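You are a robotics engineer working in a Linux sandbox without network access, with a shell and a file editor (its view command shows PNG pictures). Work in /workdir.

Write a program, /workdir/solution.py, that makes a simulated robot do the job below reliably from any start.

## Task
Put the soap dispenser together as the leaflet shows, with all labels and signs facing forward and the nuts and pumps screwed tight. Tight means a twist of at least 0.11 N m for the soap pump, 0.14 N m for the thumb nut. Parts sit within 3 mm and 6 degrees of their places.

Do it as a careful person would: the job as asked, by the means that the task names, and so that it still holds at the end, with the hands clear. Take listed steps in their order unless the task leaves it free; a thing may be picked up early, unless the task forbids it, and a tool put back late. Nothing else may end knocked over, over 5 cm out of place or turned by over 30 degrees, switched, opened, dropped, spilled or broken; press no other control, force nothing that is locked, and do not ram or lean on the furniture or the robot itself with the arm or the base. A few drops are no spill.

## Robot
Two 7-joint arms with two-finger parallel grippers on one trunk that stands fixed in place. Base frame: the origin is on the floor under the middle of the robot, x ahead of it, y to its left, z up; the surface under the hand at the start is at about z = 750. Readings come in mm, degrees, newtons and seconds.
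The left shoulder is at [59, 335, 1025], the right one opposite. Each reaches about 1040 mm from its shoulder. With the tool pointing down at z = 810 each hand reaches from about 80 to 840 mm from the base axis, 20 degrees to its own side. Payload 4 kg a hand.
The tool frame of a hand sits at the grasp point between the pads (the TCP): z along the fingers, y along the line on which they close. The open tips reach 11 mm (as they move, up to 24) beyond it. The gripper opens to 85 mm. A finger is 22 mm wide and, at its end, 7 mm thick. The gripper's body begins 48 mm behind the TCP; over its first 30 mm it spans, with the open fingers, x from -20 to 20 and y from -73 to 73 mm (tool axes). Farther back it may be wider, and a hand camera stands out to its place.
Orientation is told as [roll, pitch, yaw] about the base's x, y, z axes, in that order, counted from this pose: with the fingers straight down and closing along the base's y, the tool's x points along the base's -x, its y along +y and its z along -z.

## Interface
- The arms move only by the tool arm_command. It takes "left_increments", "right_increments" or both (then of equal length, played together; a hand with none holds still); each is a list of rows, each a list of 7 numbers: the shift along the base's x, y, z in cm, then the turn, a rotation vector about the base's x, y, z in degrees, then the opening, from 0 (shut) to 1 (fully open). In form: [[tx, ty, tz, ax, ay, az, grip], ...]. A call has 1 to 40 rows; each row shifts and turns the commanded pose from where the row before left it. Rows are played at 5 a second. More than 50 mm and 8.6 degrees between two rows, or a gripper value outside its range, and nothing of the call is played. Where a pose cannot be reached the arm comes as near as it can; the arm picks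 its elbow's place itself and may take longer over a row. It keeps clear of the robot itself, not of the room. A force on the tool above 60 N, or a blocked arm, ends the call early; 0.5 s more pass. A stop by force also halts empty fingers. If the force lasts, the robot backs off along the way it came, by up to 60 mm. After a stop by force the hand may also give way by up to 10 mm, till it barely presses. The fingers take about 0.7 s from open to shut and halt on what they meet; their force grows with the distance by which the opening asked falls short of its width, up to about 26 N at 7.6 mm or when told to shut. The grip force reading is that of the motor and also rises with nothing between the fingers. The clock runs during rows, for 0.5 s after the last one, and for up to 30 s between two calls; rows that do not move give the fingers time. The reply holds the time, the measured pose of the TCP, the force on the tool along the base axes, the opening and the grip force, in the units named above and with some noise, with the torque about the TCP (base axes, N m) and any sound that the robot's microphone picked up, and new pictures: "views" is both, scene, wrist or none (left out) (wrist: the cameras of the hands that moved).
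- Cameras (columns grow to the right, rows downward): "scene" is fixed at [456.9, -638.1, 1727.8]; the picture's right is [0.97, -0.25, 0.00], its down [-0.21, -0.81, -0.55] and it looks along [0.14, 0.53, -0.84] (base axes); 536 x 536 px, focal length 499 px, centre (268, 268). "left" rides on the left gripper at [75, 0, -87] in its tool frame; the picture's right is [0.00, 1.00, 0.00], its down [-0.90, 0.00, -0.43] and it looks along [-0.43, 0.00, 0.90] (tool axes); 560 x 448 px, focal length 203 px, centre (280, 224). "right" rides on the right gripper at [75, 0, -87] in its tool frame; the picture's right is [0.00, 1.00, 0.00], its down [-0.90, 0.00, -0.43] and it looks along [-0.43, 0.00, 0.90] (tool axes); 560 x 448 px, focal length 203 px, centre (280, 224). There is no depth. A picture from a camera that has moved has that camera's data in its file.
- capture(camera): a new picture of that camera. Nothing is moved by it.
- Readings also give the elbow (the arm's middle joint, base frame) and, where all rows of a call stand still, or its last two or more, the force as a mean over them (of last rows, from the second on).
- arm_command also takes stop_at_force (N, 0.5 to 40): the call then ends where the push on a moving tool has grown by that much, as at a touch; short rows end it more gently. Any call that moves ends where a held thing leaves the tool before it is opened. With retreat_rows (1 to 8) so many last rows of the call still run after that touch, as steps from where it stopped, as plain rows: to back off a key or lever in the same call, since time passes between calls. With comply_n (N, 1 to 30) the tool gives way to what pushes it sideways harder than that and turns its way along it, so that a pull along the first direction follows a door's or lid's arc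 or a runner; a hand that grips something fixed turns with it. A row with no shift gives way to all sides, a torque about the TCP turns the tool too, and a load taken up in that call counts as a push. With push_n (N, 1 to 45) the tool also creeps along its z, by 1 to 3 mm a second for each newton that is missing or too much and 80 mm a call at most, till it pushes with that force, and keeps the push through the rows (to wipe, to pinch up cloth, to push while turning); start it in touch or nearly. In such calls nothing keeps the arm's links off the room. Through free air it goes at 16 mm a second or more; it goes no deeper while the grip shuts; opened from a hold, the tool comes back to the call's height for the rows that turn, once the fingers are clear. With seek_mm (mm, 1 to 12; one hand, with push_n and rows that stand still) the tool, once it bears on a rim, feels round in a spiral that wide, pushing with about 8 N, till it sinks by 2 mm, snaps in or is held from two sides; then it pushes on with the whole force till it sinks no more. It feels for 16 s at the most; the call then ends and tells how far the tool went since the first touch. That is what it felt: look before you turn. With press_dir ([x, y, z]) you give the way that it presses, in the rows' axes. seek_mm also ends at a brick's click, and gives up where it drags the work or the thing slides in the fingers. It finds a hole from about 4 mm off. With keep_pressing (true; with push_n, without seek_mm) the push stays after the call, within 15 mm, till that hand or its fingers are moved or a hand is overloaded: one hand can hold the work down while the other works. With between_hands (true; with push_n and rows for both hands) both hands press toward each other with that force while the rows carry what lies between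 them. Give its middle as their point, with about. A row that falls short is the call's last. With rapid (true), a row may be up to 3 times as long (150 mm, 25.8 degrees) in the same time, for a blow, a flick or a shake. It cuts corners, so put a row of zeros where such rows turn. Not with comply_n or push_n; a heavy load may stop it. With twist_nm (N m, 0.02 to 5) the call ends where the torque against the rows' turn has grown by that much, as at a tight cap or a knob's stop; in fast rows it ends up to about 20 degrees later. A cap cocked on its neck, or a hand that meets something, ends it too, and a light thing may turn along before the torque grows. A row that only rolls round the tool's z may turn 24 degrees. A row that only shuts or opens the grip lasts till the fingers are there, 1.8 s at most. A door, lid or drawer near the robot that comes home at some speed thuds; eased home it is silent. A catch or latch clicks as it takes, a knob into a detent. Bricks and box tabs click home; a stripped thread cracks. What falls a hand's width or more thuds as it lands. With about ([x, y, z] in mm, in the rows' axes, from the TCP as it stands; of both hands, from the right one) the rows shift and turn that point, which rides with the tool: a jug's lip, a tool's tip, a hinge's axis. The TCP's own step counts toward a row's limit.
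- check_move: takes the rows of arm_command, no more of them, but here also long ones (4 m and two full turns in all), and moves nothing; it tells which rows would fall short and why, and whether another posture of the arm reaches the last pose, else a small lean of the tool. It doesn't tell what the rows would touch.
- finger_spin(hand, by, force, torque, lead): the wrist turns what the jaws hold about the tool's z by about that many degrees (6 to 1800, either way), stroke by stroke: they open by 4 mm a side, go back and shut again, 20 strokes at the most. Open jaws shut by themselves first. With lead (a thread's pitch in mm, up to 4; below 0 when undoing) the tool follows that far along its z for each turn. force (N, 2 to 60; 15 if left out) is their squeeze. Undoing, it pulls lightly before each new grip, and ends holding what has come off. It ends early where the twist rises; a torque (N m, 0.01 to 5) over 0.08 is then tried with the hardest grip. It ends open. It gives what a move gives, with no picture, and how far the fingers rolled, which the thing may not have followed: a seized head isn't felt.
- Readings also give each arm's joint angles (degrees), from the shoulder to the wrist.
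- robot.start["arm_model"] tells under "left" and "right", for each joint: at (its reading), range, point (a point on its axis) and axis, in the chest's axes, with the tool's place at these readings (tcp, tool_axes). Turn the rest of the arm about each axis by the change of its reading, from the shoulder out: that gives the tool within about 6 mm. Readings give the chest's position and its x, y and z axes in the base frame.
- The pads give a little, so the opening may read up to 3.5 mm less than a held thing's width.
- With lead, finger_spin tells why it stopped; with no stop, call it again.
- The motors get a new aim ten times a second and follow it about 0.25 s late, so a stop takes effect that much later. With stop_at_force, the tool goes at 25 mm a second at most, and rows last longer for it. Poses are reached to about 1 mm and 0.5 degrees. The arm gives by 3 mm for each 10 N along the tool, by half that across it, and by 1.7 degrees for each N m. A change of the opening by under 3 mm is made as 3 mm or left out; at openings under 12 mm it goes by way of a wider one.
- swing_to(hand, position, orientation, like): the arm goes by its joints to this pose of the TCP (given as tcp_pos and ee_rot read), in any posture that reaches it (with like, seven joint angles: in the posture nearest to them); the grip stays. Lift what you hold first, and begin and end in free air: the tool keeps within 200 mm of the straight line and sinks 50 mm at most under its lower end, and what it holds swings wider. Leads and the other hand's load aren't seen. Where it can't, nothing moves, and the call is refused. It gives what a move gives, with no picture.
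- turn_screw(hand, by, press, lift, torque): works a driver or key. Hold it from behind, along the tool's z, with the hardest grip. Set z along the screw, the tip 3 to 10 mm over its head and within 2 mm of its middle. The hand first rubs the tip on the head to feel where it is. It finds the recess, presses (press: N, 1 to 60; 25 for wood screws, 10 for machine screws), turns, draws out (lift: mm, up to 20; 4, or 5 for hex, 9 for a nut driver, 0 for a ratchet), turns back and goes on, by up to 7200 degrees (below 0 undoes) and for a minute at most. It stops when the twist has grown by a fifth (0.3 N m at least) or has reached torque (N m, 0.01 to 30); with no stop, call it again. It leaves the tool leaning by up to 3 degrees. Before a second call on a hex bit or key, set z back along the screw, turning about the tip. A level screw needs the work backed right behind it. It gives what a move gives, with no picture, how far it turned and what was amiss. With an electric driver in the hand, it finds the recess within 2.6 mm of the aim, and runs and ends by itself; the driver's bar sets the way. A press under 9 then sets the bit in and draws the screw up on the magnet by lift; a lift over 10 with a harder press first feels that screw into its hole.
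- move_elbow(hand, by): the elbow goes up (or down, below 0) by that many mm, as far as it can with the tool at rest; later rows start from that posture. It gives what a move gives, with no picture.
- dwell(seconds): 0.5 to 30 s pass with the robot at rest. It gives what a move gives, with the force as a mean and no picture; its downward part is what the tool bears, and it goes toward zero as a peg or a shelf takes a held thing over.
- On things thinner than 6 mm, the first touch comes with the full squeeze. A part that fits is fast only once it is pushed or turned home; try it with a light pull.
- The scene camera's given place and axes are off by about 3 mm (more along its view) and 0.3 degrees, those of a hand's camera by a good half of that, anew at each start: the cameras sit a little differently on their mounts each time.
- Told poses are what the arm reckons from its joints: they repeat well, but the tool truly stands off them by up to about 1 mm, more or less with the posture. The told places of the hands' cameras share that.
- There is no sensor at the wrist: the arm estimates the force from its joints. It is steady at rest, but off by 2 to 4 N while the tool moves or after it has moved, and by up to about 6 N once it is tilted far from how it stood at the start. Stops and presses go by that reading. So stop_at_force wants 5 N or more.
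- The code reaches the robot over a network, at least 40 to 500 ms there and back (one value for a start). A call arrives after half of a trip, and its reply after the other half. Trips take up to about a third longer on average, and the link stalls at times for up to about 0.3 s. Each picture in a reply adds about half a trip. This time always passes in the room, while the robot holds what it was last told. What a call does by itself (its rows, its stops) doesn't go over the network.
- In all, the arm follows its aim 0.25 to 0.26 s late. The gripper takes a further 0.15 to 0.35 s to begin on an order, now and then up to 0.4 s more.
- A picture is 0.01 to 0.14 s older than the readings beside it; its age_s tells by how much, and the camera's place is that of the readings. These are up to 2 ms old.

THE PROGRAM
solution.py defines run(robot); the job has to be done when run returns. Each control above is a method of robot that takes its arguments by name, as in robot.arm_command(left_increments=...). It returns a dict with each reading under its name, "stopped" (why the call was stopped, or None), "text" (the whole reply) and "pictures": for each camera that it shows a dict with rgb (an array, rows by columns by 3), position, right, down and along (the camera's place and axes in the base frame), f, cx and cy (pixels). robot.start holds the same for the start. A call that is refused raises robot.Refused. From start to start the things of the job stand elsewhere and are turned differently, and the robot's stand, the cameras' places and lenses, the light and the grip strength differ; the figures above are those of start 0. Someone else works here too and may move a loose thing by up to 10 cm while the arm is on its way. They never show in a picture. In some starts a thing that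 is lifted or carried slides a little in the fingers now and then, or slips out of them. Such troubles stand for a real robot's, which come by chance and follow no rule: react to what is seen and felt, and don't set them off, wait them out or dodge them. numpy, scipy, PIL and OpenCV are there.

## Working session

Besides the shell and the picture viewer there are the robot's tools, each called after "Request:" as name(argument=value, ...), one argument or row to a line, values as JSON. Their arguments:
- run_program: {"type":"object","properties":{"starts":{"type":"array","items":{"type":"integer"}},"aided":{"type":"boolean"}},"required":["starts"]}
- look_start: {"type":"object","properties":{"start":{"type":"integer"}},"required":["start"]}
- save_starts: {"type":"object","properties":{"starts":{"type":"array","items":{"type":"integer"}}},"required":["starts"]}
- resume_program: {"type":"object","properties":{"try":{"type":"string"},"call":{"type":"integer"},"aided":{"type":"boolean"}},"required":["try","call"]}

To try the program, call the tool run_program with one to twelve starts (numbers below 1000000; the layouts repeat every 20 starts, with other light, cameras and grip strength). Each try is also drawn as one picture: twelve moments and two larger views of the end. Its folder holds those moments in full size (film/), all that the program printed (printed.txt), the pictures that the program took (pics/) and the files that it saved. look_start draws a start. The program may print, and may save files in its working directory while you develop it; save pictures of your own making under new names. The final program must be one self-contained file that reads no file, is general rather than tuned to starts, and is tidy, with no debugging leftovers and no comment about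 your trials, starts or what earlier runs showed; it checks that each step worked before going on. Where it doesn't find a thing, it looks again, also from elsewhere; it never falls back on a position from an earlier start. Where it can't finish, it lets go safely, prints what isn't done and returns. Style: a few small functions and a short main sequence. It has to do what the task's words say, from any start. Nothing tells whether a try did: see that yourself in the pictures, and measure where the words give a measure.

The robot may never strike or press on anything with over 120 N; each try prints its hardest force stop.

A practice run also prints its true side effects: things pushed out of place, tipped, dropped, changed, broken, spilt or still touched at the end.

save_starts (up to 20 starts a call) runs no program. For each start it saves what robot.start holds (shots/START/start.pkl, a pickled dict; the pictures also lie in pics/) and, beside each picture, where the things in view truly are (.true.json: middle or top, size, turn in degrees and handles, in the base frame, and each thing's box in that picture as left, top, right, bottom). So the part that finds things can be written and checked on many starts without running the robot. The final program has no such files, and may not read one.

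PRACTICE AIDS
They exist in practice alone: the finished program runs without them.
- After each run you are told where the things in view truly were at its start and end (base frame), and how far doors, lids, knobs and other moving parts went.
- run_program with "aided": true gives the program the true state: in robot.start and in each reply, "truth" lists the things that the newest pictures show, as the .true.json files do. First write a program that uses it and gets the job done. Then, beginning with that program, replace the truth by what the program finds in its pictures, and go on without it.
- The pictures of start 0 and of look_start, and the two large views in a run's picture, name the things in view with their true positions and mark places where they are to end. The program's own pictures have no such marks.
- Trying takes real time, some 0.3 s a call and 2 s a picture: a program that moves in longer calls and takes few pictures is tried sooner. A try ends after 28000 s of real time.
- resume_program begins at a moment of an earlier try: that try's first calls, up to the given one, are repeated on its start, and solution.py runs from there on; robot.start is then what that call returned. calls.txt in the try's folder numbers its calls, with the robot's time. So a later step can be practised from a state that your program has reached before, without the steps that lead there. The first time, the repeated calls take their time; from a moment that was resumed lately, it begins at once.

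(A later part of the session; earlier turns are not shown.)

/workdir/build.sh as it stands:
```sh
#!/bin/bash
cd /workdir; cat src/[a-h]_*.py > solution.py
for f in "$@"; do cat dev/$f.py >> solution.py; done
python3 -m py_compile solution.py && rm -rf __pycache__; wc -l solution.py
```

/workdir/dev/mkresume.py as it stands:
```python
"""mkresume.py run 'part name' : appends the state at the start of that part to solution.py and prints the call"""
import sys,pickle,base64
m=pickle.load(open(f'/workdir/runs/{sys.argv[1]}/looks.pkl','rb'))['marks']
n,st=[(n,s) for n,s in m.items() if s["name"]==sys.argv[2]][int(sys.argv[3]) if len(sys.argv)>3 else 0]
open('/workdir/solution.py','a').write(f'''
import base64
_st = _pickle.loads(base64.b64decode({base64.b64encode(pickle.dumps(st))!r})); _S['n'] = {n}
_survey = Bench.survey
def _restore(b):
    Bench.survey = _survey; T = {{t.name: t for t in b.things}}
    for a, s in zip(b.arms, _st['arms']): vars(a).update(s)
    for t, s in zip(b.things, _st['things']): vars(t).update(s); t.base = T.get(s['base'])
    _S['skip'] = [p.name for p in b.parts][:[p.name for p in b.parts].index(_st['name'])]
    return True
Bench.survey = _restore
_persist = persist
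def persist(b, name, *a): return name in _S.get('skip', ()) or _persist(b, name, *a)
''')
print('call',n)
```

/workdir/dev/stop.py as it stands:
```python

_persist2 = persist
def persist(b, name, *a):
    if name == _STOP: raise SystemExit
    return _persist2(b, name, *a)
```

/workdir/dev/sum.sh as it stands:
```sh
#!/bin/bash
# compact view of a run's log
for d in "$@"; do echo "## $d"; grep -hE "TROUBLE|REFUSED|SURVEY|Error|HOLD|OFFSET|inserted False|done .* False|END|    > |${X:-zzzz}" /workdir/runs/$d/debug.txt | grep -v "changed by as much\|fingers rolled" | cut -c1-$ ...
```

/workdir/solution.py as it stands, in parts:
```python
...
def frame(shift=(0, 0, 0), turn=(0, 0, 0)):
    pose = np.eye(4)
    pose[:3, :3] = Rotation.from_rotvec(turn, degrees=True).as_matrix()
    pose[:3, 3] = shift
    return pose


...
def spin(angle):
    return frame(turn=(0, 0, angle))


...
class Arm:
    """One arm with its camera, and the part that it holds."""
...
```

```bash
cd /workdir && W=200 X="picked|insert|changed by|SLIDES" dev/sum.sh 057_start102 | cut -c1-170 | head -30; grep "changed by" runs/057_start102/debug.txt | sed 's/stopped in row \([0-9]*\).*commanded/touch \1/' | cut -c1-150; ./build.sh debug; python3 dev/mkresume.py 053_start101 'left thumb nut'; cat dev/stop.py >> solution.py; echo "_STOP = 'shampoo pump'" >> solution.py
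```

```text
## 057_start102
[94 324s]  picked conditioner refill l 494.8,398.3,919.8 lean -0,0 yaw 161 roll -34/-20 gap 23.1
[97 330s]  look l 421.1,-13.7,1082.8 lean -0,0 yaw 152 roll 16/21 HOLD change [ 0.7 -0.1  3.2] [-0.   0.1  0. ] held ERR [ 0.2 -0.2 -0.2] y0 T0
[100 345s]  insert goal 421.5,-13.4,898.5 aim err [-0.  -0.3 -0.1] [-0.1 -0.  -0.2]
[101 350s]  inserted True [-0.  -0.2  0.1] [ 0.3 -0.   0.1]
[135 458s]  picked body wash refill l 649.7,274.5,811.4 lean 1,15 yaw 178 roll 0/7 gap 47.9
[147 494s]  insert goal 516.3,395.4,842.6 aim err [-0.1 -0.1 -0.1] [ 0.1 -0.   0. ]
[148 501s]  inserted True [0.  0.2 0.3] [-0.2 -0.1  0. ]
[166 551s]  picked body wash refill l 515.9,386.5,918.8 lean -0,-0 yaw -109 roll 52/73 gap 23.1
[172 571s]  look l 407.8,-82.1,928.5 lean 0,0 yaw 63 roll -58/-61 HOLD change [3.7 2.2 3. ] [-1.   1.6 -0.1] held ERR [-1.2 -1.  -0. ] y-0 T0
[172 571s]  insert goal 406.7,-82.3,898.1 aim err [ 0.5  0.1 -0.3] [-0.   0.1  0. ]
[173 576s]  inserted True [-0.5  0.3 -0.1] [-0.2  0.7  0. ]
[197 646s]  picked lock plate r 549.0,-5.4,814.0 lean 0,0 yaw -96 roll 29/44 gap 43.9
[203 657s]  insert goal 421.4,-14.3,889.0 aim err [ 0.2  0.3 -0.5] [-0.  -0.1  0.1]
[205 671s]  inserted True [-0.   0.7 -0.4] [-0.  -0.1 -0.1]
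[212 690s] END cpu 28
[101 350s]    > arm_command l touch 19  [421.5, -13.6, 898.6] F [-2.7, -1.1, 1.1] [0.29, -0.24, 0.08] gap 23.1
[148 501s]    > arm_command l touch 19  [516.3, 395.6, 842.9] F [-1.6, 0.0, 0.8] [0.66, -0.5, 0.41] gap 47.9
[173 576s]    > arm_command l touch 17  [406.2, -82.0, 898.0] F [-3.7, -0.6, 2.1] [0.05, 0.12, 0.13] gap 23.1
[205 671s]    > arm_command r touch 19 [421.4, -13.6, 888.6] F [-1.2, 0.8, 2.6] [-0.27, -0.19, 0.01] gap 43.9
1474 solution.py
call 185
```

```bash
cd /workdir && ./build.sh debug; python3 dev/mkresume.py 053_start101 'shampoo refill'; cat dev/stop.py >> solution.py; cat >> solution.py <<'E'
_STOP = 'shampoo pump'
_pick3 = pick; _TW = [3, -3, 4]; _NU = [(-2.2, 0, 2.6), (2.4, 1, 2.8)]
def pick(b, a, p, g):
    _pick3(b, a, p, g)
    if isinstance(p, Bottle) and _TW: a.hold = a.hold @ spin(_TW.pop())
    if isinstance(p, Nut) and _NU: a.hold = frame(_NU.pop()) @ a.hold
Arm.check_hold = lambda a, v: setattr(v, 'load', [(a.part.shape, a.part.pose)])
E
```

```text
1474 solution.py
call 31
```

Request:
resume_program(
  try="053_start101",
  call=30,
  aided=true,
)

```text
start 101: the program ran to its end; ended at 1454 s after 553 calls; force stops 0; side effects: soap board r tipped; soap board r on the floor; soap pump0 on the floor; soap pump1 on the floor; soap pump2 on the floor; picture: runs/058_start101/film.png
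truly, at the start (base frame, mm): dispenser stand middle [470.0, -117.0, 817.0], turned 92.0 degrees; shampoo refill middle [533.0, 130.0, 825.0], turned -83.0 degrees; shampoo sign middle [427.0, 207.0, 772.0], turned -89.0 degrees; conditioner refill middle [541.0, 287.0, 825.0], turned -94.0 degrees; conditioner sign middle [428.0, 135.0, 772.0], turned -89.0 degrees; body wash refill middle [562.0, 209.0, 825.0], turned -86.0 degrees; body wash sign middle [426.0, 279.0, 772.0], turned -89.0 degrees; lock plate middle [600.0, -83.0, 774.0], turned -83.0 degrees; soap pump middle [543.0, -345.0, 842.0], turned -99.0 degrees; soap pump middle [533.0, -414.0, 842.0], turned -99.0 degrees; soap pump middle [522.0, -483.0, 842.0], turned -99.0 degrees; thumb nut middle [582.0, -524.0, 765.0], turned 60.0 degrees; thumb nut middle [417.0, -482.0, 765.0], turned 130.0 degrees; refill board middle [502.0, 208.0, 758.0], turned -89.0 degrees; pump board middle [501.0, -409.0, 809.0], turned -99.0 degrees; plate rest middle [600.0, -83.0, 760.0], turned -83.0 degrees
truly, at the end (base frame, mm): dispenser stand middle [484.0, -506.0, 817.0], turned -6.0 degrees; shampoo refill middle [417.0, -483.0, 829.0], turned -6.0 degrees; shampoo sign middle [427.0, 207.0, 772.0], turned -89.0 degrees; conditioner refill middle [486.0, -491.0, 829.0], turned -6.0 degrees; conditioner sign middle [428.0, 135.0, 772.0], turned -89.0 degrees; body wash refill middle [555.0, -499.0, 829.0], turned -6.0 degrees; body wash sign middle [426.0, 279.0, 772.0], turned -89.0 degrees; lock plate middle [485.0, -491.0, 872.0], turned 174.0 degrees; soap pump middle [565.0, -1236.0, 13.0], turned -146.0 degrees; soap pump middle [528.0, -1070.0, 13.0], turned -158.0 degrees; soap pump middle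 [577.0, -856.0, 13.0], turned 53.0 degrees; thumb nut middle [610.0, -505.0, 889.0], turned 71.0 degrees; thumb nut middle [362.0, -477.0, 883.0], turned 155.0 degrees
left thumb nut: the left thumb nut is not where it was
right thumb nut: something is in the way
right thumb nut: it slipped out of the fingers
right thumb nut: the stand is not to be seen
right thumb nut: the stand is not to be seen
right thumb nut: the stand is not to be seen
right thumb nut: the stand is not to be seen
right thumb nut: the stand is not to be seen
right thumb nut: the stand is not to be seen
right thumb nut: the stand is not to be seen
right thumb nut: the stand is not to be seen
right thumb nut: the stand is not to be seen
right thumb nut: the stand is not to be seen
Not done: right thumb nut, shampoo pump, conditioner pump, body wash pump, shampoo sign, conditioner sign, body wash sign
```

```bash
cd /workdir && ls runs | tail -5 && wc -l src/* && cat dev/seg.sh && grep -n "" runs/058_start101/debug.txt | tail -120 | cut -c1-200
```

```text
054_start92
055_start94
056_start93
057_start102
058_start101
  190 src/a_geometry.py
   77 src/b_shapes.py
  147 src/c_sight.py
   84 src/d_find.py
  234 src/e_things.py
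  194 src/f_arm.py
  226 src/g_bench.py
  239 src/h_job.py
 1391 total
#!/bin/bash
# seg.sh run from to
awk -F'[][ ]' -v a=$2 -v b=$3 '$2>=a && $2<=b' /workdir/runs/$1/debug.txt | sed 's/stopped in row \([0-9]*\) ([a-z]* hand): the force on the tool changed by as much as was asked; the commanded/touch row \1/; s/stopped in row \([0-9]*\) ([a-z]* hand): the torque grew by the amount asked; the commanded pose is now the mea[a-z]*/twist row \1/; s/arm_command //' | grep -v "unwind\|     ->" | cut -c1-${4:-190}
384:[448 1130s]      -> l 428.9,510.1,1110.3 lean -0,-0 yaw 180 roll -30/-20 [-13.7, 13.1, 16.8, 80.0, -4.0, 87.4, 30.3]
385:[450 1134s]  look r 450.1,-119.4,1059.4 lean -0,0 yaw -90 roll 57/55
386:[452 1138s]  look r 540.5,-259.9,1059.3 lean 0,-0 yaw -180 roll -6/-14
387:[454 1142s]  look r 450.9,-329.8,1060.1 lean 0,-0 yaw 90 roll -85/-97
388:[454 1142s]   find stand 6 v False q 0.01/0.16 n3 473.7,-120.4,750.0 y92.6 t0.0 ERR [-10.3 385.6   0.5] y99 T0 3.9s
389:[454 1142s] TROUBLE the stand is not to be seen @ survey<locate<advance<persist<persist<persist
390:[454 1142s] SURVEY
391:[455 1149s]  unwind r 430.8,-509.3,1110.4 lean -0,-0 yaw 180 roll 30/19 [-11.1, 13.4, 19.9, 79.8, -4.6, 87.5, 30.5]
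392:[456 1150s]      -> r 431.1,-509.0,1110.4 lean -0,-0 yaw 180 roll 29/19 [-14.0, 13.3, 16.0, 79.7, -3.7, 87.4, 29.4]
393:[458 1154s]  look l 449.4,119.3,1060.0 lean -0,-0 yaw 90 roll -58/-55
394:[460 1158s]  look l 539.7,259.6,1060.1 lean -0,0 yaw 180 roll 5/14
395:[462 1162s]  look l 450.1,330.3,1059.7 lean 0,-0 yaw -90 roll 84/97
396:[463 1165s]  unwind l 429.5,510.4,1110.4 lean -0,0 yaw 180 roll -31/-20 [-10.8, 13.5, 20.7, 79.8, -4.9, 87.7, 31.4]
397:[464 1166s]      -> l 429.4,510.2,1110.5 lean -0,0 yaw 180 roll -30/-20 [-13.6, 13.4, 16.9, 79.7, -4.0, 87.6, 30.3]
398:[466 1170s]  look r 450.5,-119.0,1060.4 lean 0,-0 yaw -90 roll 57/55
399:[468 1174s]  look r 540.9,-260.6,1060.5 lean 0,0 yaw 180 roll -6/-14
400:[470 1180s]  look r 450.1,-330.7,1060.8 lean -0,-0 yaw 90 roll -84/-97
401:[470 1180s]   find stand 6 v False q 0.01/0.15 n3 473.7,-120.4,750.0 y92.6 t0.0 ERR [-10.3 385.6   0.5] y99 T0 4.9s
402:[470 1180s] TROUBLE the stand is not to be seen @ survey<locate<advance<persist<persist<persist
403:[470 1180s] SURVEY
404:[471 1188s]  unwind r 429.8,-509.8,1110.5 lean -0,-0 yaw 180 roll 31/19 [-10.7, 13.3, 20.3, 80.0, -4.5, 87.4, 30.7]
405:[472 1189s]      -> r 429.8,-509.7,1110.7 lean -0,-0 yaw 180 roll 30/19 [-13.0, 13.2, 17.2, 79.9, -3.8, 87.3, 29.8]
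406:[474 1193s]  look l 449.5,120.6,1060.5 lean 0,-0 yaw 90 roll -58/-55
407:[476 1197s]  look l 539.2,260.3,1060.8 lean -0,0 yaw 180 roll 5/14
408:[478 1201s]  look l 450.2,329.6,1060.0 lean -0,-0 yaw -90 roll 84/97
409:[479 1204s]  unwind l 429.6,510.1,1110.5 lean 0,0 yaw 180 roll -31/-20 [-10.6, 13.5, 20.7, 79.7, -4.7, 87.8, 31.1]
410:[480 1205s]      -> l 429.5,509.7,1110.8 lean 0,0 yaw 180 roll -30/-19 [-13.4, 13.4, 16.9, 79.6, -3.8, 87.7, 30.1]
411:[482 1209s]  look r 450.3,-119.1,1060.6 lean -0,0 yaw -90 roll 58/55
412:[484 1213s]  look r 540.4,-259.1,1060.7 lean 0,-0 yaw 180 roll -6/-15
413:[486 1217s]  look r 450.2,-329.7,1059.8 lean 0,0 yaw 90 roll -84/-98
414:[486 1217s]   find stand 6 v False q 0.01/0.15 n3 473.7,-120.4,750.0 y92.6 t0.0 ERR [-10.3 385.6   0.5] y99 T0 5.4s
415:[486 1217s] TROUBLE the stand is not to be seen @ survey<locate<advance<persist<persist<persist
416:[486 1217s] ===== done right thumb nut False
417:[486 1217s] ===== right thumb nut
418:[486 1217s] SURVEY
419:[487 1226s]  unwind r 430.1,-509.9,1110.2 lean 0,-0 yaw 180 roll 31/19 [-10.5, 13.4, 21.0, 79.9, -4.9, 87.5, 31.0]
420:[488 1227s]      -> r 430.1,-509.7,1110.3 lean 0,-0 yaw 180 roll 30/19 [-13.3, 13.3, 17.1, 79.8, -4.0, 87.4, 29.9]
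421:[490 1231s]  look l 449.6,119.3,1060.4 lean 0,-0 yaw 90 roll -58/-55
422:[492 1235s]  look l 539.8,259.9,1061.3 lean -0,-0 yaw 180 roll 5/14
423:[494 1239s]  look l 449.4,329.5,1060.6 lean -0,0 yaw -90 roll 84/97
424:[495 1242s]  unwind l 429.4,509.8,1109.6 lean 0,-0 yaw -180 roll -31/-19 [-10.5, 13.3, 20.8, 80.1, -4.8, 87.4, 31.0]
425:[496 1243s]      -> l 429.3,509.8,1109.9 lean 0,-0 yaw -180 roll -30/-19 [-13.0, 13.2, 17.5, 80.0, -3.9, 87.3, 30.1]
426:[498 1247s]  look r 450.1,-120.1,1060.1 lean 0,-0 yaw -90 roll 58/55
427:[500 1251s]  look r 540.0,-260.3,1059.7 lean 0,-0 yaw 180 roll -6/-14
428:[502 1255s]  look r 450.7,-329.8,1059.9 lean 0,-0 yaw 90 roll -84/-97
429:[502 1255s]   find stand 6 v False q 0.01/0.16 n3 473.7,-120.4,750.0 y92.6 t0.0 ERR [-10.3 385.6   0.5] y99 T0 5.0s
430:[502 1255s] TROUBLE the stand is not to be seen @ survey<locate<advance<persist<persist<persist
431:[502 1255s] SURVEY
432:[503 1264s]  unwind r 431.0,-510.2,1110.4 lean 0,0 yaw 180 roll 31/19 [-10.7, 13.7, 20.8, 79.5, -5.0, 87.8, 30.8]
433:[504 1264s]      -> r 430.9,-510.1,1110.6 lean 0,0 yaw 180 roll 30/19 [-12.9, 13.6, 17.8, 79.4, -4.2, 87.8, 30.0]
434:[506 1268s]  look l 448.9,119.8,1059.5 lean -0,-0 yaw 90 roll -58/-55
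435:[508 1272s]  look l 539.5,260.1,1059.0 lean -0,-0 yaw 180 roll 5/14
436:[510 1276s]  look l 449.0,329.9,1059.3 lean -0,-0 yaw -90 roll 84/97
437:[511 1280s]  unwind l 429.5,510.2,1110.0 lean -0,0 yaw -180 roll -31/-19 [-10.3, 13.5, 21.3, 79.8, -4.9, 87.7, 31.1]
438:[512 1281s]      -> l 429.8,510.6,1110.4 lean -0,0 yaw -180 roll -30/-19 [-12.8, 13.5, 18.0, 79.6, -4.2, 87.7, 30.2]
439:[514 1285s]  look r 450.5,-120.3,1060.3 lean -0,0 yaw -90 roll 58/55
440:[516 1289s]  look r 540.8,-260.1,1060.3 lean 0,0 yaw 180 roll -6/-14
441:[518 1293s]  look r 450.7,-329.5,1060.7 lean -0,-0 yaw 90 roll -84/-98
442:[518 1293s]   find stand 6 v False q 0.01/0.16 n3 473.7,-120.4,750.0 y92.6 t0.0 ERR [-10.3 385.6   0.5] y99 T0 5.0s
443:[518 1293s] TROUBLE the stand is not to be seen @ survey<locate<advance<persist<persist<persist
444:[518 1293s] SURVEY
445:[519 1301s]  unwind r 430.5,-509.9,1110.4 lean 0,-0 yaw 180 roll 31/19 [-10.3, 13.6, 21.3, 79.7, -5.1, 87.8, 31.2]
446:[520 1302s]      -> r 430.4,-509.7,1110.5 lean 0,-0 yaw 180 roll 30/19 [-13.1, 13.4, 17.5, 79.6, -4.2, 87.7, 30.1]
447:[522 1306s]  look l 449.6,120.0,1060.0 lean 0,-0 yaw 90 roll -58/-55
448:[524 1310s]  look l 539.3,260.9,1060.1 lean -0,-0 yaw -180 roll 5/14
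449:[526 1314s]  look l 450.5,330.7,1060.1 lean 0,-0 yaw -90 roll 84/97
450:[527 1317s]  unwind l 430.7,510.1,1110.3 lean -0,0 yaw -180 roll -31/-19 [-10.3, 13.7, 21.3, 79.5, -5.0, 87.9, 31.1]
451:[528 1318s]      -> l 430.6,510.0,1110.5 lean -0,0 yaw -180 roll -30/-19 [-13.1, 13.5, 17.5, 79.5, -4.1, 87.8, 30.1]
452:[530 1322s]  look r 449.9,-119.8,1060.4 lean -0,0 yaw -90 roll 58/55
453:[532 1326s]  look r 539.5,-259.8,1061.2 lean 0,0 yaw -180 roll -5/-14
454:[534 1330s]  look r 449.4,-330.3,1060.5 lean 0,-0 yaw 90 roll -84/-97
455:[534 1330s]   find stand 6 v False q 0.01/0.16 n3 473.7,-120.4,750.0 y92.6 t0.0 ERR [-10.3 385.6   0.5] y99 T0 4.9s
456:[534 1330s] TROUBLE the stand is not to be seen @ survey<locate<advance<persist<persist<persist
457:[534 1330s] ===== done right thumb nut False
458:[534 1330s] ===== right thumb nut
459:[534 1330s] SURVEY
460:[535 1338s]  unwind r 430.2,-510.4,1109.3 lean -0,-0 yaw -180 roll 31/20 [-10.2, 13.4, 21.2, 80.0, -4.8, 87.3, 31.3]
461:[536 1340s]      -> r 430.4,-510.2,1109.4 lean -0,-0 yaw -180 roll 30/19 [-13.6, 13.3, 16.6, 79.8, -3.7, 87.3, 30.1]
462:[538 1344s]  look l 450.3,120.4,1059.8 lean -0,0 yaw 90 roll -58/-55
463:[540 1348s]  look l 540.0,260.0,1060.5 lean -0,0 yaw 180 roll 5/14
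464:[542 1352s]  look l 450.6,329.1,1060.4 lean -0,-0 yaw -90 roll 84/97
465:[543 1355s]  unwind l 430.4,510.1,1110.0 lean -0,-0 yaw 180 roll -31/-20 [-10.5, 13.4, 21.1, 79.9, -5.0, 87.4, 31.3]
466:[544 1356s]      -> l 430.4,510.0,1109.9 lean -0,-0 yaw -180 roll -30/-19 [-13.3, 13.3, 17.2, 79.8, -4.1, 87.4, 30.2]
467:[546 1360s]  look r 449.8,-120.3,1059.5 lean 0,-0 yaw -90 roll 58/55
468:[548 1364s]  look r 539.9,-260.2,1059.7 lean -0,0 yaw -180 roll -6/-14
469:[550 1368s]  look r 449.5,-329.8,1059.5 lean -0,-0 yaw 90 roll -85/-97
470:[550 1368s]   find stand 6 v False q 0.01/0.16 n3 473.7,-120.4,750.0 y92.6 t0.0 ERR [-10.3 385.6   0.5] y99 T0 5.3s
471:[550 1368s] TROUBLE the stand is not to be seen @ survey<locate<advance<persist<persist<persist
472:[550 1368s] SURVEY
473:[551 1376s]  unwind r 429.9,-509.1,1109.3 lean 0,-0 yaw 180 roll 31/19 [-10.6, 13.4, 20.7, 80.1, -4.8, 87.3, 30.8]
474:[552 1378s]      -> r 429.9,-509.0,1109.4 lean 0,-0 yaw 180 roll 30/19 [-13.5, 13.2, 16.8, 80.0, -3.9, 87.2, 29.8]
475:[554 1382s]  look l 449.3,120.0,1059.6 lean -0,0 yaw 90 roll -58/-55
476:[556 1386s]  look l 540.4,260.6,1059.2 lean -0,0 yaw -180 roll 6/14
477:[558 1390s]  look l 450.5,330.2,1059.6 lean -0,-0 yaw -90 roll 84/97
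478:[559 1393s]  unwind l 430.9,510.6,1109.9 lean -0,-0 yaw -180 roll -31/-19 [-10.4, 13.5, 21.1, 79.9, -5.0, 87.4, 31.1]
479:[560 1394s]      -> l 430.9,510.6,1110.0 lean -0,-0 yaw -180 roll -30/-19 [-14.1, 13.4, 16.2, 79.7, -3.9, 87.3, 29.8]
480:[562 1398s]  look r 450.5,-119.7,1059.9 lean 0,0 yaw -90 roll 58/55
481:[564 1402s]  look r 540.5,-259.9,1059.6 lean -0,-0 yaw 180 roll -6/-15
482:[566 1406s]  look r 450.5,-329.8,1059.6 lean 0,-0 yaw 90 roll -84/-97
483:[566 1406s]   find stand 6 v False q 0.01/0.16 n3 473.7,-120.4,750.0 y92.6 t0.0 ERR [-10.3 385.6   0.5] y99 T0 5.4s
484:[566 1406s] TROUBLE the stand is not to be seen @ survey<locate<advance<persist<persist<persist
485:[566 1406s] SURVEY
486:[567 1415s]  unwind r 430.6,-509.6,1109.5 lean 0,-0 yaw -180 roll 31/20 [-10.7, 13.5, 20.6, 79.9, -5.0, 87.4, 31.1]
487:[568 1416s]      -> r 430.6,-509.5,1109.7 lean 0,-0 yaw 180 roll 30/19 [-13.6, 13.3, 16.8, 79.8, -4.0, 87.3, 30.0]
488:[570 1420s]  look l 450.1,119.9,1059.6 lean -0,0 yaw 90 roll -57/-55
489:[572 1424s]  look l 541.1,260.4,1059.4 lean -0,0 yaw -180 roll 6/14
490:[574 1428s]  look l 449.9,330.4,1059.5 lean 0,0 yaw -90 roll 85/98
491:[575 1431s]  unwind l 429.8,510.7,1108.7 lean -0,-0 yaw 180 roll -31/-20 [-11.1, 13.4, 20.3, 80.1, -4.8, 87.3, 31.1]
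492:[576 1432s]      -> l 429.9,510.5,1108.9 lean -0,-0 yaw -180 roll -30/-19 [-13.5, 13.3, 17.1, 80.0, -4.0, 87.2, 30.2]
493:[578 1436s]  look r 449.6,-119.5,1059.8 lean -0,-0 yaw -90 roll 58/55
494:[580 1440s]  look r 539.9,-259.6,1060.0 lean 0,-0 yaw -180 roll -5/-14
495:[582 1444s]  look r 449.5,-329.8,1060.3 lean -0,-0 yaw 90 roll -85/-98
496:[582 1444s]   find stand 6 v False q 0.01/0.16 n3 473.7,-120.4,750.0 y92.6 t0.0 ERR [-10.3 385.6   0.5] y99 T0 5.1s
497:[582 1444s] TROUBLE the stand is not to be seen @ survey<locate<advance<persist<persist<persist
498:[582 1444s] ===== done right thumb nut False
499:[582 1444s] ===== parking
500:[583 1453s]  unwind r 429.9,-509.9,1109.3 lean -0,0 yaw 180 roll 31/19 [-10.4, 13.4, 20.7, 80.1, -4.6, 87.3, 30.9]
501:[584 1454s]      -> r 430.0,-509.8,1109.3 lean -0,0 yaw 180 roll 30/19 [-13.9, 13.2, 16.1, 79.9, -3.6, 87.3, 29.6]
502:[584 1454s] ===== done parking True
503:[584 1454s] END cpu 141
```

```bash
cd /workdir && cat src/f_arm*
```

```text
# ---------------------------------------------------------------- moving

SAFE = 950
DOWN = frame(turn=(0, 180, 0))
STILL = np.zeros(6)


def upright(position, yaw):
    return frame(position) @ spin(yaw) @ DOWN


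def attitude(tool):
    """A tool's pose as six numbers: its position, how it leans, and its yaw."""
    lean = tipping(-UP, tool[:3, 2])
    level = frame(turn=-lean) @ tool
    return np.r_[tool[:3, 3], lean[:2], np.degrees(np.arctan2(-level[0, 1], level[1, 1]))]


class Arm:
    """One arm with its camera, and the part that it holds."""

    def __init__(self, robot, side):
        self.robot, self.side, self.sign = robot, side, 1 if side == "left" else -1
        self.shoulder, self.mount, self.white, self.entry = SHOULDERS[side], MOUNT, None, None
        self.aim, self.opening, self.part, self.hold, self.width = frame(), 85, None, None, 0
        self.read(robot.start)

    def read(self, reply):
        position, angles, self.gap, self.joints = (
            reply[f"{self.side}_{name}"] for name in ("tcp_pos", "ee_rot", "finger_gap", "joint angles"))
        self.tool = frame(position, Rotation.from_euler("xyz", angles, degrees=True).as_rotvec(degrees=True)) @ DOWN
        self.reply, self.roll = reply, -self.sign * self.joints[6]
        if reply.get("stopped") or max(apart(self.aim, self.tool)) > 2:
            self.aim = self.tool
        if self.part:
            self.part.pose = self.tool @ self.hold
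        if self.part and self.gap < self.width - 5:
            self.part.pose, self.part = None, None
            raise Trouble("it slipped out of the fingers")
        return reply.get("stopped")

    def posture(self, tool):
        """About how the wrist would be rolled and bent at a pose, and how far from the shoulder it would be."""
        wrist = apply(tool, (0, 0, -310)) - self.shoulder
        stretch, ahead = norm(wrist), unit(wrist)
        along, above = (421 ** 2 - 314 ** 2 + stretch ** 2) / (2 * stretch), unit(UP - ahead * ahead[2])
        outward = 0.99 * above + 0.14 * self.sign * unit(np.array([-ahead[1], ahead[0], 0]))
        forearm = unit(wrist - along * ahead - np.sqrt(max(421 ** 2 - along ** 2, 0)) * outward) @ tool[:3, :3]
        return np.degrees(np.arctan2(forearm[1], forearm[0])), np.degrees(np.arccos(forearm[2])), stretch

    def strain(self, tool):
        """How awkward a pose and the way down to it are for the arm; endless if it is out of reach."""
        _, bend, stretch = self.posture(tool)
        to_other_shoulder = norm(apply(tool, (0, 0, -310)) - self.shoulder * (1, -1, 1))
        if bend < 108 and 255 < stretch < 712 and to_other_shoulder > 150 and tool[1, 3] * self.sign > -290:
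            rolls, bends, _ = np.transpose([self.posture(lifted(tool, z)) for z in (0, 70, 140, 200)])
            roll = abs(rolls).max() / 150
            return roll ** 4 + roll ** 12 / 2 + (20 / (bends.min() + 5)) ** 2 + ((stretch - 490) / 200) ** 2
        return np.inf

    def rolled(self, position, roll):
        """The upright pose at which the wrist has a given roll."""
        return upright(position, roll - self.posture(upright(position, 0))[0])

    def lowest(self, tool):
        """The lowest point of the hand and of what it holds."""
        points = hand_shape(round(self.gap), True).corners
        points = apply(tool, np.r_[points, apply(self.hold, self.part.shape.corners)] if self.part else points)
        return points[points[:, 2] < points[:, 2].min() + 1].mean(0)

    def aloft(self, tool, height=SAFE):
        return lifted(tool, max(height - self.lowest(tool)[2], 0))

    def eased(self, tool):
        """A pose that bends the wrist too much or is too far off is leant towards the shoulder, about its lowest point."""
        pivot = self.lowest(tool)
        while np.greater(self.posture(tool)[1:], (111, 714)).any() and tool[2, 2] < -0.3:
            axis = unit(np.cross(apply(tool, (0, 0, -310)) - pivot, self.shoulder - pivot))
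            tool = frame(pivot, 0.5 * axis) @ frame(-pivot) @ tool
        return tool

    def play(self, rows, **options):
        """Plays rows of shifts and turns, and tells why they were stopped, if they were."""
        for batch in (rows[first:first + 40] for first in range(0, len(rows), 40)):
            for row in batch:
                self.aim = moved(self.aim, row[:3], row[3:])
            batch = [np.r_[row[:3] / 10, row[3:], self.opening / 85].tolist() for row in batch]
            if stopped := self.read(self.robot.arm_command(**{f"{self.side}_increments": batch}, **options)):
                return stopped

    def follow(self, poses, pace=48, **options):
        """Moves through poses and tells whether a touch ended that early."""
        rows, at = [], self.aim
        for pose in map(self.eased, poses):
            shift, turn = between(at, pose)
            count = int(max(norm(shift) / pace, norm(turn) / 8.4)) + 1
            rows, at = rows + [np.r_[shift, turn] / count] * count, pose
        blocked = bool(self.play(rows + [STILL], **options)) or max(apart(self.tool, at)) > (5 if options else 15)
        if blocked and not options:
            raise Blocked("the arm fell short")
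        self.aim = moved(self.aim, *(0.3 * miss for miss in between(self.aim, self.tool)))
        return blocked

    def lower(self, tool, pace=5):
        """Goes to a pose from straight above, and tells whether it touched something first."""
        way = [lifted(tool, z) for z in steps(max(self.tool[2, 3] - tool[2, 3], 0), 0, 25)]
        legs = [way[:1], way] if apart(way[0], self.tool)[0] > 3 else [way]
        return any(self.follow(leg, pace, stop_at_force=8) for leg in legs)

    def feel(self):
        """Presses down lightly and feels around for an opening."""
        self.play([STILL] * 2, push_n=8, seek_mm=5, press_dir=[0, 0, -1])
        self.aim = self.tool

    def slides(self):
        """Nudges the held part to both sides, and tells whether it is free to follow."""
        ends = []
        for distance in 2.5, -5, 2.5:
            self.play([np.r_[self.tool[:3, 1] * distance / 4, 0, 0, 0]] * 4 + [STILL] * 2)
            ends.append(self.tool)
        self.aim = self.tool
        return apart(*ends[:2])[0] > 3.5

    def check_hold(self, view):
        """Learns how the held part sits in the fingers, if a picture shows that it has slid."""
        part, pads = self.part, self.tool @ frame((0, 0, finger_tip(self.gap) - 6))
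        share = fit(part.shape, part.pose, [view], [], pads, (0.2, 0.2, 0.2, 0.01, 0.01, 0.01))[0]
        options = [(share + 1.5 / np.sqrt(len(view.contour(part.shape, part.pose, [])[0]) + 15), part.pose)]
        for drop, tilt in product((0, 3, 6, 10, 15), (0, -3, 3, -7, 7)) if share < 0.6 else ():
            guess = lifted(pads @ frame(turn=(0, tilt, 0)) @ inv(pads) @ part.pose, -drop)
            share, pose = fit(part.shape, guess, [view], [], pads, (1.5, 0.3, 1, 0.5, 3, part.twist))
            options.append((share - 0.006 * (drop + abs(tilt)), pose))
        part.pose = best(options)[1]
        self.hold = inv(self.tool) @ part.pose
        view.load = [(part.shape, part.pose)]

    def reach_in(self, distance):
        """Goes on along the fingers, to under something. The hand comes back that way before it next rises."""
        if distance:
            self.entry = self.aim
            self.follow([backed(self.aim, -distance)], 5, stop_at_force=8)

    def rise(self, height=SAFE):
        if self.entry is not None:
            entry, self.entry = self.entry, None
            self.follow([entry], 8)
        if (rest := height - self.lowest(self.tool)[2]) > 5:
            self.follow([lifted(self.aim, z) for z in steps(0, rest, 45)[1:]])

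    def travel(self, goal):
        """Goes up, and over everything to above a pose, turning the way round that the wrist allows."""
        self.rise()
        if abs(wrap(self.roll - self.posture(self.tool)[0])) > 25:
            self.unwind()
        start, change = attitude(self.tool), attitude(self.aloft(goal)) - attitude(self.tool)

        def route(turn):
            span = np.r_[change[:5], turn]
            ways = start + np.outer(steps(0, 1, 1 / max(norm(span[:3]) / 45, norm(span[3:]) / 8, 1)), span)
            return [self.aloft(frame(way[:3], (*way[3:5], 0)) @ spin(way[5]) @ DOWN) for way in ways]

        rolls = np.unwrap([self.roll, *(self.posture(tool)[0] for tool in route(wrap(change[5])))], period=360)
        self.follow(route(wrap(change[5]) - 360 * int(rolls[-1] / 195))[1:])

    def tool_at(self, joints):
        """Where the tool is at some joint angles."""
        model, tool = self.robot.start["arm_model"][self.side], frame(self.robot.start["chest position"])
        for at, point, axis, angle in zip(model["at"], model["point"], model["axis"], joints):
            tool = tool @ frame(point, np.multiply(axis, angle - at)) @ frame(np.negative(point))
        return tool @ frame(model["tcp"], Rotation.from_matrix(model["tool_axes"]).inv().as_rotvec(degrees=True))

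    def unwind(self):
        """Swings into the usual posture, with the elbow up. A wrist that is bent backwards is first led through straight."""
        with suppress(Blocked):
            self.rise(SAFE + 60)
        if self.joints[5] < -10:
            with suppress(Blocked):
                self.follow(map(self.tool_at, np.linspace(self.joints, [0, 10, 0, 80, 0, 90, 0], 30)), 30)
        angles = Rotation.from_matrix((self.tool @ DOWN)[:3, :3]).as_euler("xyz", degrees=True)
        like = [0, 20, 0, 80, 0, 80, -self.sign * float(self.posture(self.tool)[0])]
        with suppress(self.robot.Refused):
            self.read(self.robot.swing_to(hand=self.side, position=self.tool[:3, 3].tolist(), orientation=angles.tolist(), like=like))

    def park(self):
        spot = upright((430, 510 * self.sign, 1110), 180)
        if apart(self.tool, spot)[0] > 10:
            self.travel(spot)
            self.unwind()

    def set_fingers(self, opening):
        self.opening = opening
        self.play([STILL] * 2)
```

```bash
cd /workdir && cat src/h_job*
```

```text
# ---------------------------------------------------------------- the job

def home_in(bench, arm, thing, place, height):
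    """Brings the hand to a height above a place on a thing, watching that thing on the way. Returns the tool's goal."""
    hold, sidestep = (lambda: arm.hold, arm.part.sidestep) if arm.part else (frame, 0)
    for _ in range(4 if arm.part else 1):
        views = []
        for side, raised in (sidestep, arm.aloft), (-sidestep, partial(lifted, height=height)):
            before = thing.pose
            views.append(bench.look_from(arm, raised(before @ place @ inv(hold()) @ frame((0, side, 0))), arm.opening))
            if bench.in_sight(thing, views) and not bench.find(thing, views):
                raise Trouble(f"the {thing.name} is not where it was")
            if max(apart(before, thing.pose, place[:3, 3])) > 8:
                break
        else:
            return thing.pose @ place @ inv(hold())
    raise Trouble(f"the {thing.name} has been moved")


def approach(bench, arm, part, grip, guide):
    """Brings the open hand closely over a part, steering by the part itself or by its base. Returns the tool's goal."""
    bench.use(arm).set_fingers(grip.opening)
    tool, top = backed(part.pose @ grip.pose, grip.reach), apply(part.pose, part.shape.corners)[:, 2].max()
    return home_in(bench, arm, guide, inv(guide.pose) @ tool, max(top + 15 - arm.lowest(tool)[2], 0))


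def grasp(arm, goal, grip):
    if arm.lower(goal) and arm.tool[2, 3] > goal[2, 3] + 2.5:
        raise Trouble("the fingers met something")
    arm.reach_in(grip.reach)
    arm.set_fingers(0)
    if abs(arm.gap - grip.width) > 3.5:
        arm.set_fingers(grip.opening)
        raise Trouble("the fingers did not close on it")


def pick(bench, arm, part, grip):
    grasp(arm, approach(bench, arm, part, grip, part.holders and part.base or part), grip)
    arm.hold = inv(arm.tool) @ part.pose
    arm.hold[1, 3] -= apply(arm.hold, part.middle)[1]
    arm.part, arm.width, part.base = part, arm.gap, None
    part.origin = moved(part.pose, -grip.reach * arm.tool[:3, 2] * (1, 1, 0))
    if arm.follow([lifted(arm.aim, 3 if grip.reach else part.depth + 6)], 5, stop_at_force=16):
        raise Trouble("it is stuck")


def let_go(arm, opening):
    arm.part = None
    arm.set_fingers(opening)
    arm.follow([lifted(arm.aim, 25)], 8)


def insert(arm, goal, socket):
    """Lowers the held part to its goal, twisting it or feeling for the way in if it catches. Tells whether it got there."""
    part = arm.part
    enough = goal[2, 3] + (min(0.6 + part.depth / 3, 3.5) if socket else 7)

    def arrived(margin):
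        """The height alone does not tell whether a nut is on its stud or stands on top of it."""
        return arm.tool[2, 3] < enough + margin and not (socket and isinstance(part, Nut) and arm.slides())

    for twist in part.wiggles if socket else [0]:
        arm.lower(lifted(goal @ arm.hold @ spin(twist) @ inv(arm.hold), -7), 2.5)
        if arrived(0):
            return True
    if socket and (height := arm.tool[2, 3]) < goal[2, 3] + 15:
        arm.feel()
        if arm.tool[2, 3] < height - 1.5:
            arm.lower(lifted(arm.tool, goal[2, 3] - 7 - arm.tool[2, 3]), 2.5)
    return arrived(1)


def put(bench, arm, part, grip, target):
    for x, y in (0, 0), (0, 0), (1.3, 0), (-1.3, 0), (0, 1.3), (0, -1.3):
        if insert(arm, moved(home_in(bench, arm, target.base, target.place, part.depth + 12), (x, y, 0)), target.socket):
            part.base, part.started, part.tried = target.base, False, [] if target.socket else part.tried
            return let_go(arm, grip.opening)
    raise Trouble("it does not go in")


def drag(bench, part):
    """Slides a part that the fingers cannot get round towards the open, under the shut finger tips."""
    cloud, heights, options = bench.cloud(part), apply(part.pose, part.shape.corners)[:, 2], []
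    top, nearby = np.r_[apply(part.pose, part.middle)[:2], heights.max() + finger_tip(0)], cloud[cloud[:, 2] > heights.min() + 2]
    for shift in (apply(spin(heading), (40, 0, 0)) for heading in range(0, 360, 30)):
        clutter = max(280 - top[0] - shift[0], 0) + sum(len(part.shape.meets(moved(part.pose, shift * share), nearby, margin)) * price
                                                        for share, margin, price in ((0.3, -1, 1), (1, -1, 1), (1, 20, 0.2)))
        for arm, tool in product(bench.arms, (upright(top, yaw) for yaw in range(0, 360, 30))):
            effort = sum(arm.strain(at) + crowding(at, 0, cloud) for at in (tool, moved(tool, shift)))
            options.append((-clutter - effort, arm, tool, shift))
    merit, arm, tool, shift = best(options)
    if merit == -np.inf or part.holders and part.pose[2, 2] > 0.99:
        raise Trouble("there is no room to take it")
    bench.look_from(arm, lifted(tool, 20), 0)
    arm.lower(lifted(tool, -15), 2.5)
    arm.follow([lifted(arm.tool, -2), moved(arm.tool, shift - 2 * UP)], 4, stop_at_force=20)
    arm.rise()
    part.pose, part.base = moved(part.pose, shift), None


def recover(arm):
    """Sets a held part down where it was taken, or else just lets go, and clears off."""
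    if arm.part:
        goal = arm.part.origin @ inv(arm.hold)
        arm.travel(goal)
        arm.lower(lifted(goal, -10))
    if arm.opening == 0:
        let_go(arm, min(arm.gap + 12, 85))
    arm.rise()


def roll(arm, angle, lead=0):
    """Turns the tool clockwise about its own axis, following a thread."""
    count, axis = int(abs(angle) / 22) + 1, arm.aim[:3, 2]
    if arm.play([np.r_[axis * lead / 360, axis] * angle / count] * count + [STILL]):
        raise Trouble("the turn was stopped")


def straddle(bench, part):
    """Brings the open hand over a part on its thread. Returns the arm, the grip and the tool's position for turning."""
    _, arm, grip = best((-abs(arm.posture(part.pose @ grip.pose)[0]) / 300 - arm.strain(arm.rolled(part.pose[:3, 3], 0)), arm, grip)
                        for arm, grip in product(bench.arms, part.grips) if not grip.cost)
    position = approach(bench, arm, part, grip, bench.stand)[:3, 3]
    position[2] = apply(bench.stand.pose @ part.place, grip.pose[:3, 3])[2] + 1
    return arm, grip, position


def wind(arm, part, grip, position, angle):
    """Turns a part on its thread stroke by stroke, clockwise or back. Once it is tight, the fingers slip on it."""
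    way, angle = np.sign(angle), abs(angle)
    while angle > 0:
        grasp(arm, upright(position, attitude(arm.aim)[5]), grip)
        stroke = min(angle, max(way * arm.posture(arm.tool)[0] + part.sweep / 2, 10))
        roll(arm, way * stroke, part.lead)
        arm.set_fingers(grip.opening)
        if (angle := angle - stroke) > 0:
            arm.follow([lifted(arm.aim, part.overhang)])
            roll(arm, -way * part.sweep)
    let_go(arm, grip.opening)


def clinch(arm, top):
    """Turns a nut on with the shut finger tips pressed on it, which twists harder than a grip. Returns how proud it stands."""
    arm.set_fingers(0)
    roll(arm, arm.posture(arm.tool)[0] - 70)
    arm.follow([upright(top + (finger_tip(0) + 3) * UP, attitude(arm.aim)[5])], 8)
    stopped = any(arm.play(rows, push_n=26) for rows in ([STILL] * 5, [np.r_[0, 0, 0, -10 * UP]] * 14 + [STILL]))
    height = arm.tool[2, 3] - finger_tip(0) - top[2]
    arm.play([np.r_[10 * UP, 0, 0, 0]] * 4 + [STILL])
    if stopped:
        raise Trouble("the last turn was stopped")
    return height


def screw_nut(bench, nut):
    arm, grip, position = straddle(bench, nut)
    wind(arm, nut, grip, position, 360 * (nut.thread / nut.lead + 0.6))
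    if not -1.5 < clinch(arm, apply(bench.stand.pose @ nut.place, nut.shape.corners[:, 2].max() * UP)) < 2.5:
        raise Trouble("it has not gone down its thread")
    nut.pose, nut.tightened = bench.stand.pose @ nut.place, True
    return True


def screw_pump(bench, pump):
    """The thread has two whole turns and a little more, so the spout is first turned back by that allowance."""
    yaw = pump.offset()[1][2]
    arm, grip, position = straddle(bench, pump)
    grasp(arm, upright(position + UP, attitude(arm.aim)[5]), grip)
    arm.follow([lifted(arm.aim, 3)], 1.5)
    roll(arm, yaw - pump.allowance)
    pump.started = True
    wind(arm, pump, grip, position, 760)
    pump.pose, pump.tightened = bench.stand.pose @ pump.place, True


def undo_pump(bench, pump):
    """Unscrews a pump that has not ended up right, so that it can be started anew."""
    yaw = pump.offset()[1][2]
    arm, grip, position = straddle(bench, pump)
    if pump.tightened and pump.undone:
        pump.allowance -= np.clip(yaw / 2, -7, 7)
    pump.tightened, pump.undone = False, True
    wind(arm, pump, grip, position, yaw - 1080)
    pump.pose, pump.started = bench.stand.pose @ lifted(pump.place, pump.thread), False


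def advance(bench, part):
    """Looks how far a part has got and does the next thing for it. Tells whether it was finished already."""
    bench.locate(part)
    if part.finished():
        return True
    if not (part.tightened or part.in_place()):
        if not (plan := bench.plan(part)):
            return drag(bench, part)
        arm, grip, target = plan
        part.tried += [part.pose @ grip.pose, target.pose @ grip.pose]
        pick(bench, arm, part, grip)
        put(bench, arm, part, grip, target)
    elif isinstance(part, Nut):
        return screw_nut(bench, part)
    else:
        (screw_pump if -45 < part.offset()[1][2] < 15 and not part.started else undo_pump)(bench, part)


def persist(bench, name, step):
    """Repeats a step until it reports success or has gone wrong three times, and clears off in between."""
    troubles = 0
    for _ in range(8):
        try:
            for arm in bench.arms:
                recover(arm)
            if step():
                return True
        except (Trouble, bench.refused) as trouble:
            print(f"{name}: {trouble}")
            if (troubles := troubles + 1) == 3:
                break
    return False


def assemble(bench):
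    """Works through the leaflet's steps; within a step a stubborn part waits for the others. Returns what is left."""
    waiting = list(bench.parts)
    for kind in Bottle, Plate, Nut, Pump, Sign:
        for part in 4 * bench.parts:
            if isinstance(part, kind) and part in waiting and persist(bench, part.name, partial(advance, bench, part)):
                waiting.remove(part)
        if any(isinstance(part, kind) for part in waiting):
            break
    return waiting


def run(robot):
    bench = Bench(robot)
    waiting = assemble(bench) if persist(bench, "survey", bench.survey) else bench.parts
    persist(bench, "parking", bench.park)
    print("Not done: " + ", ".join(part.name for part in waiting) if waiting else "The dispenser is complete.")
```

```bash
cd /workdir && grep -n "=====\|TROUBLE\|SLIDES" runs/058_start101/debug.txt | head -60 | cut -c1-200
```

```text
1:[31 0s] ===== survey
2:[31 0s] ===== done survey True
3:[31 0s] ===== shampoo refill
61:[84 218s] ===== done shampoo refill True
62:[84 218s] ===== conditioner refill
142:[157 386s] ===== done conditioner refill True
143:[157 386s] ===== body wash refill
192:[199 490s] ===== done body wash refill True
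193:[199 490s] ===== lock plate
222:[229 568s] ===== done lock plate True
223:[229 568s] ===== left thumb nut
237:[239 609s] TROUBLE the left thumb nut is not where it was @ home_in<approach<pick<pick<advance<persist
260:[265 689s]  SLIDES True [-2.1 -0.6 -0.3] [2.3 1.1 0.3] [0.3 0.  0.1]
262:[270 705s]  SLIDES False [-0.2  0.   0. ] [0.1 0.  0. ] [0. 0. 0.]
328:[381 959s] ===== done left thumb nut True
329:[381 959s] ===== right thumb nut
351:[407 1028s]  SLIDES True [2.1 1.5 0. ] [-1.7 -1.2  0.1] [0.  0.1 0.1]
353:[412 1052s]  SLIDES True [ 1.8  0.3 -0.8] [-2.4  0.3  0.1] [-1.7  0.5 -0.3]
358:[418 1062s] TROUBLE something is in the way @ look_from<home_in<put<advance<persist<persist<persist
360:[420 1069s] TROUBLE it slipped out of the fingers @ read<play<follow<travel<recover<persist<persist
374:[438 1105s] TROUBLE the stand is not to be seen @ survey<locate<advance<persist<persist<persist
375:[438 1105s] ===== done right thumb nut False
376:[438 1105s] ===== right thumb nut
389:[454 1142s] TROUBLE the stand is not to be seen @ survey<locate<advance<persist<persist<persist
402:[470 1180s] TROUBLE the stand is not to be seen @ survey<locate<advance<persist<persist<persist
415:[486 1217s] TROUBLE the stand is not to be seen @ survey<locate<advance<persist<persist<persist
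416:[486 1217s] ===== done right thumb nut False
417:[486 1217s] ===== right thumb nut
430:[502 1255s] TROUBLE the stand is not to be seen @ survey<locate<advance<persist<persist<persist
443:[518 1293s] TROUBLE the stand is not to be seen @ survey<locate<advance<persist<persist<persist
456:[534 1330s] TROUBLE the stand is not to be seen @ survey<locate<advance<persist<persist<persist
457:[534 1330s] ===== done right thumb nut False
458:[534 1330s] ===== right thumb nut
471:[550 1368s] TROUBLE the stand is not to be seen @ survey<locate<advance<persist<persist<persist
484:[566 1406s] TROUBLE the stand is not to be seen @ survey<locate<advance<persist<persist<persist
497:[582 1444s] TROUBLE the stand is not to be seen @ survey<locate<advance<persist<persist<persist
498:[582 1444s] ===== done right thumb nut False
499:[582 1444s] ===== parking
502:[584 1454s] ===== done parking True
```

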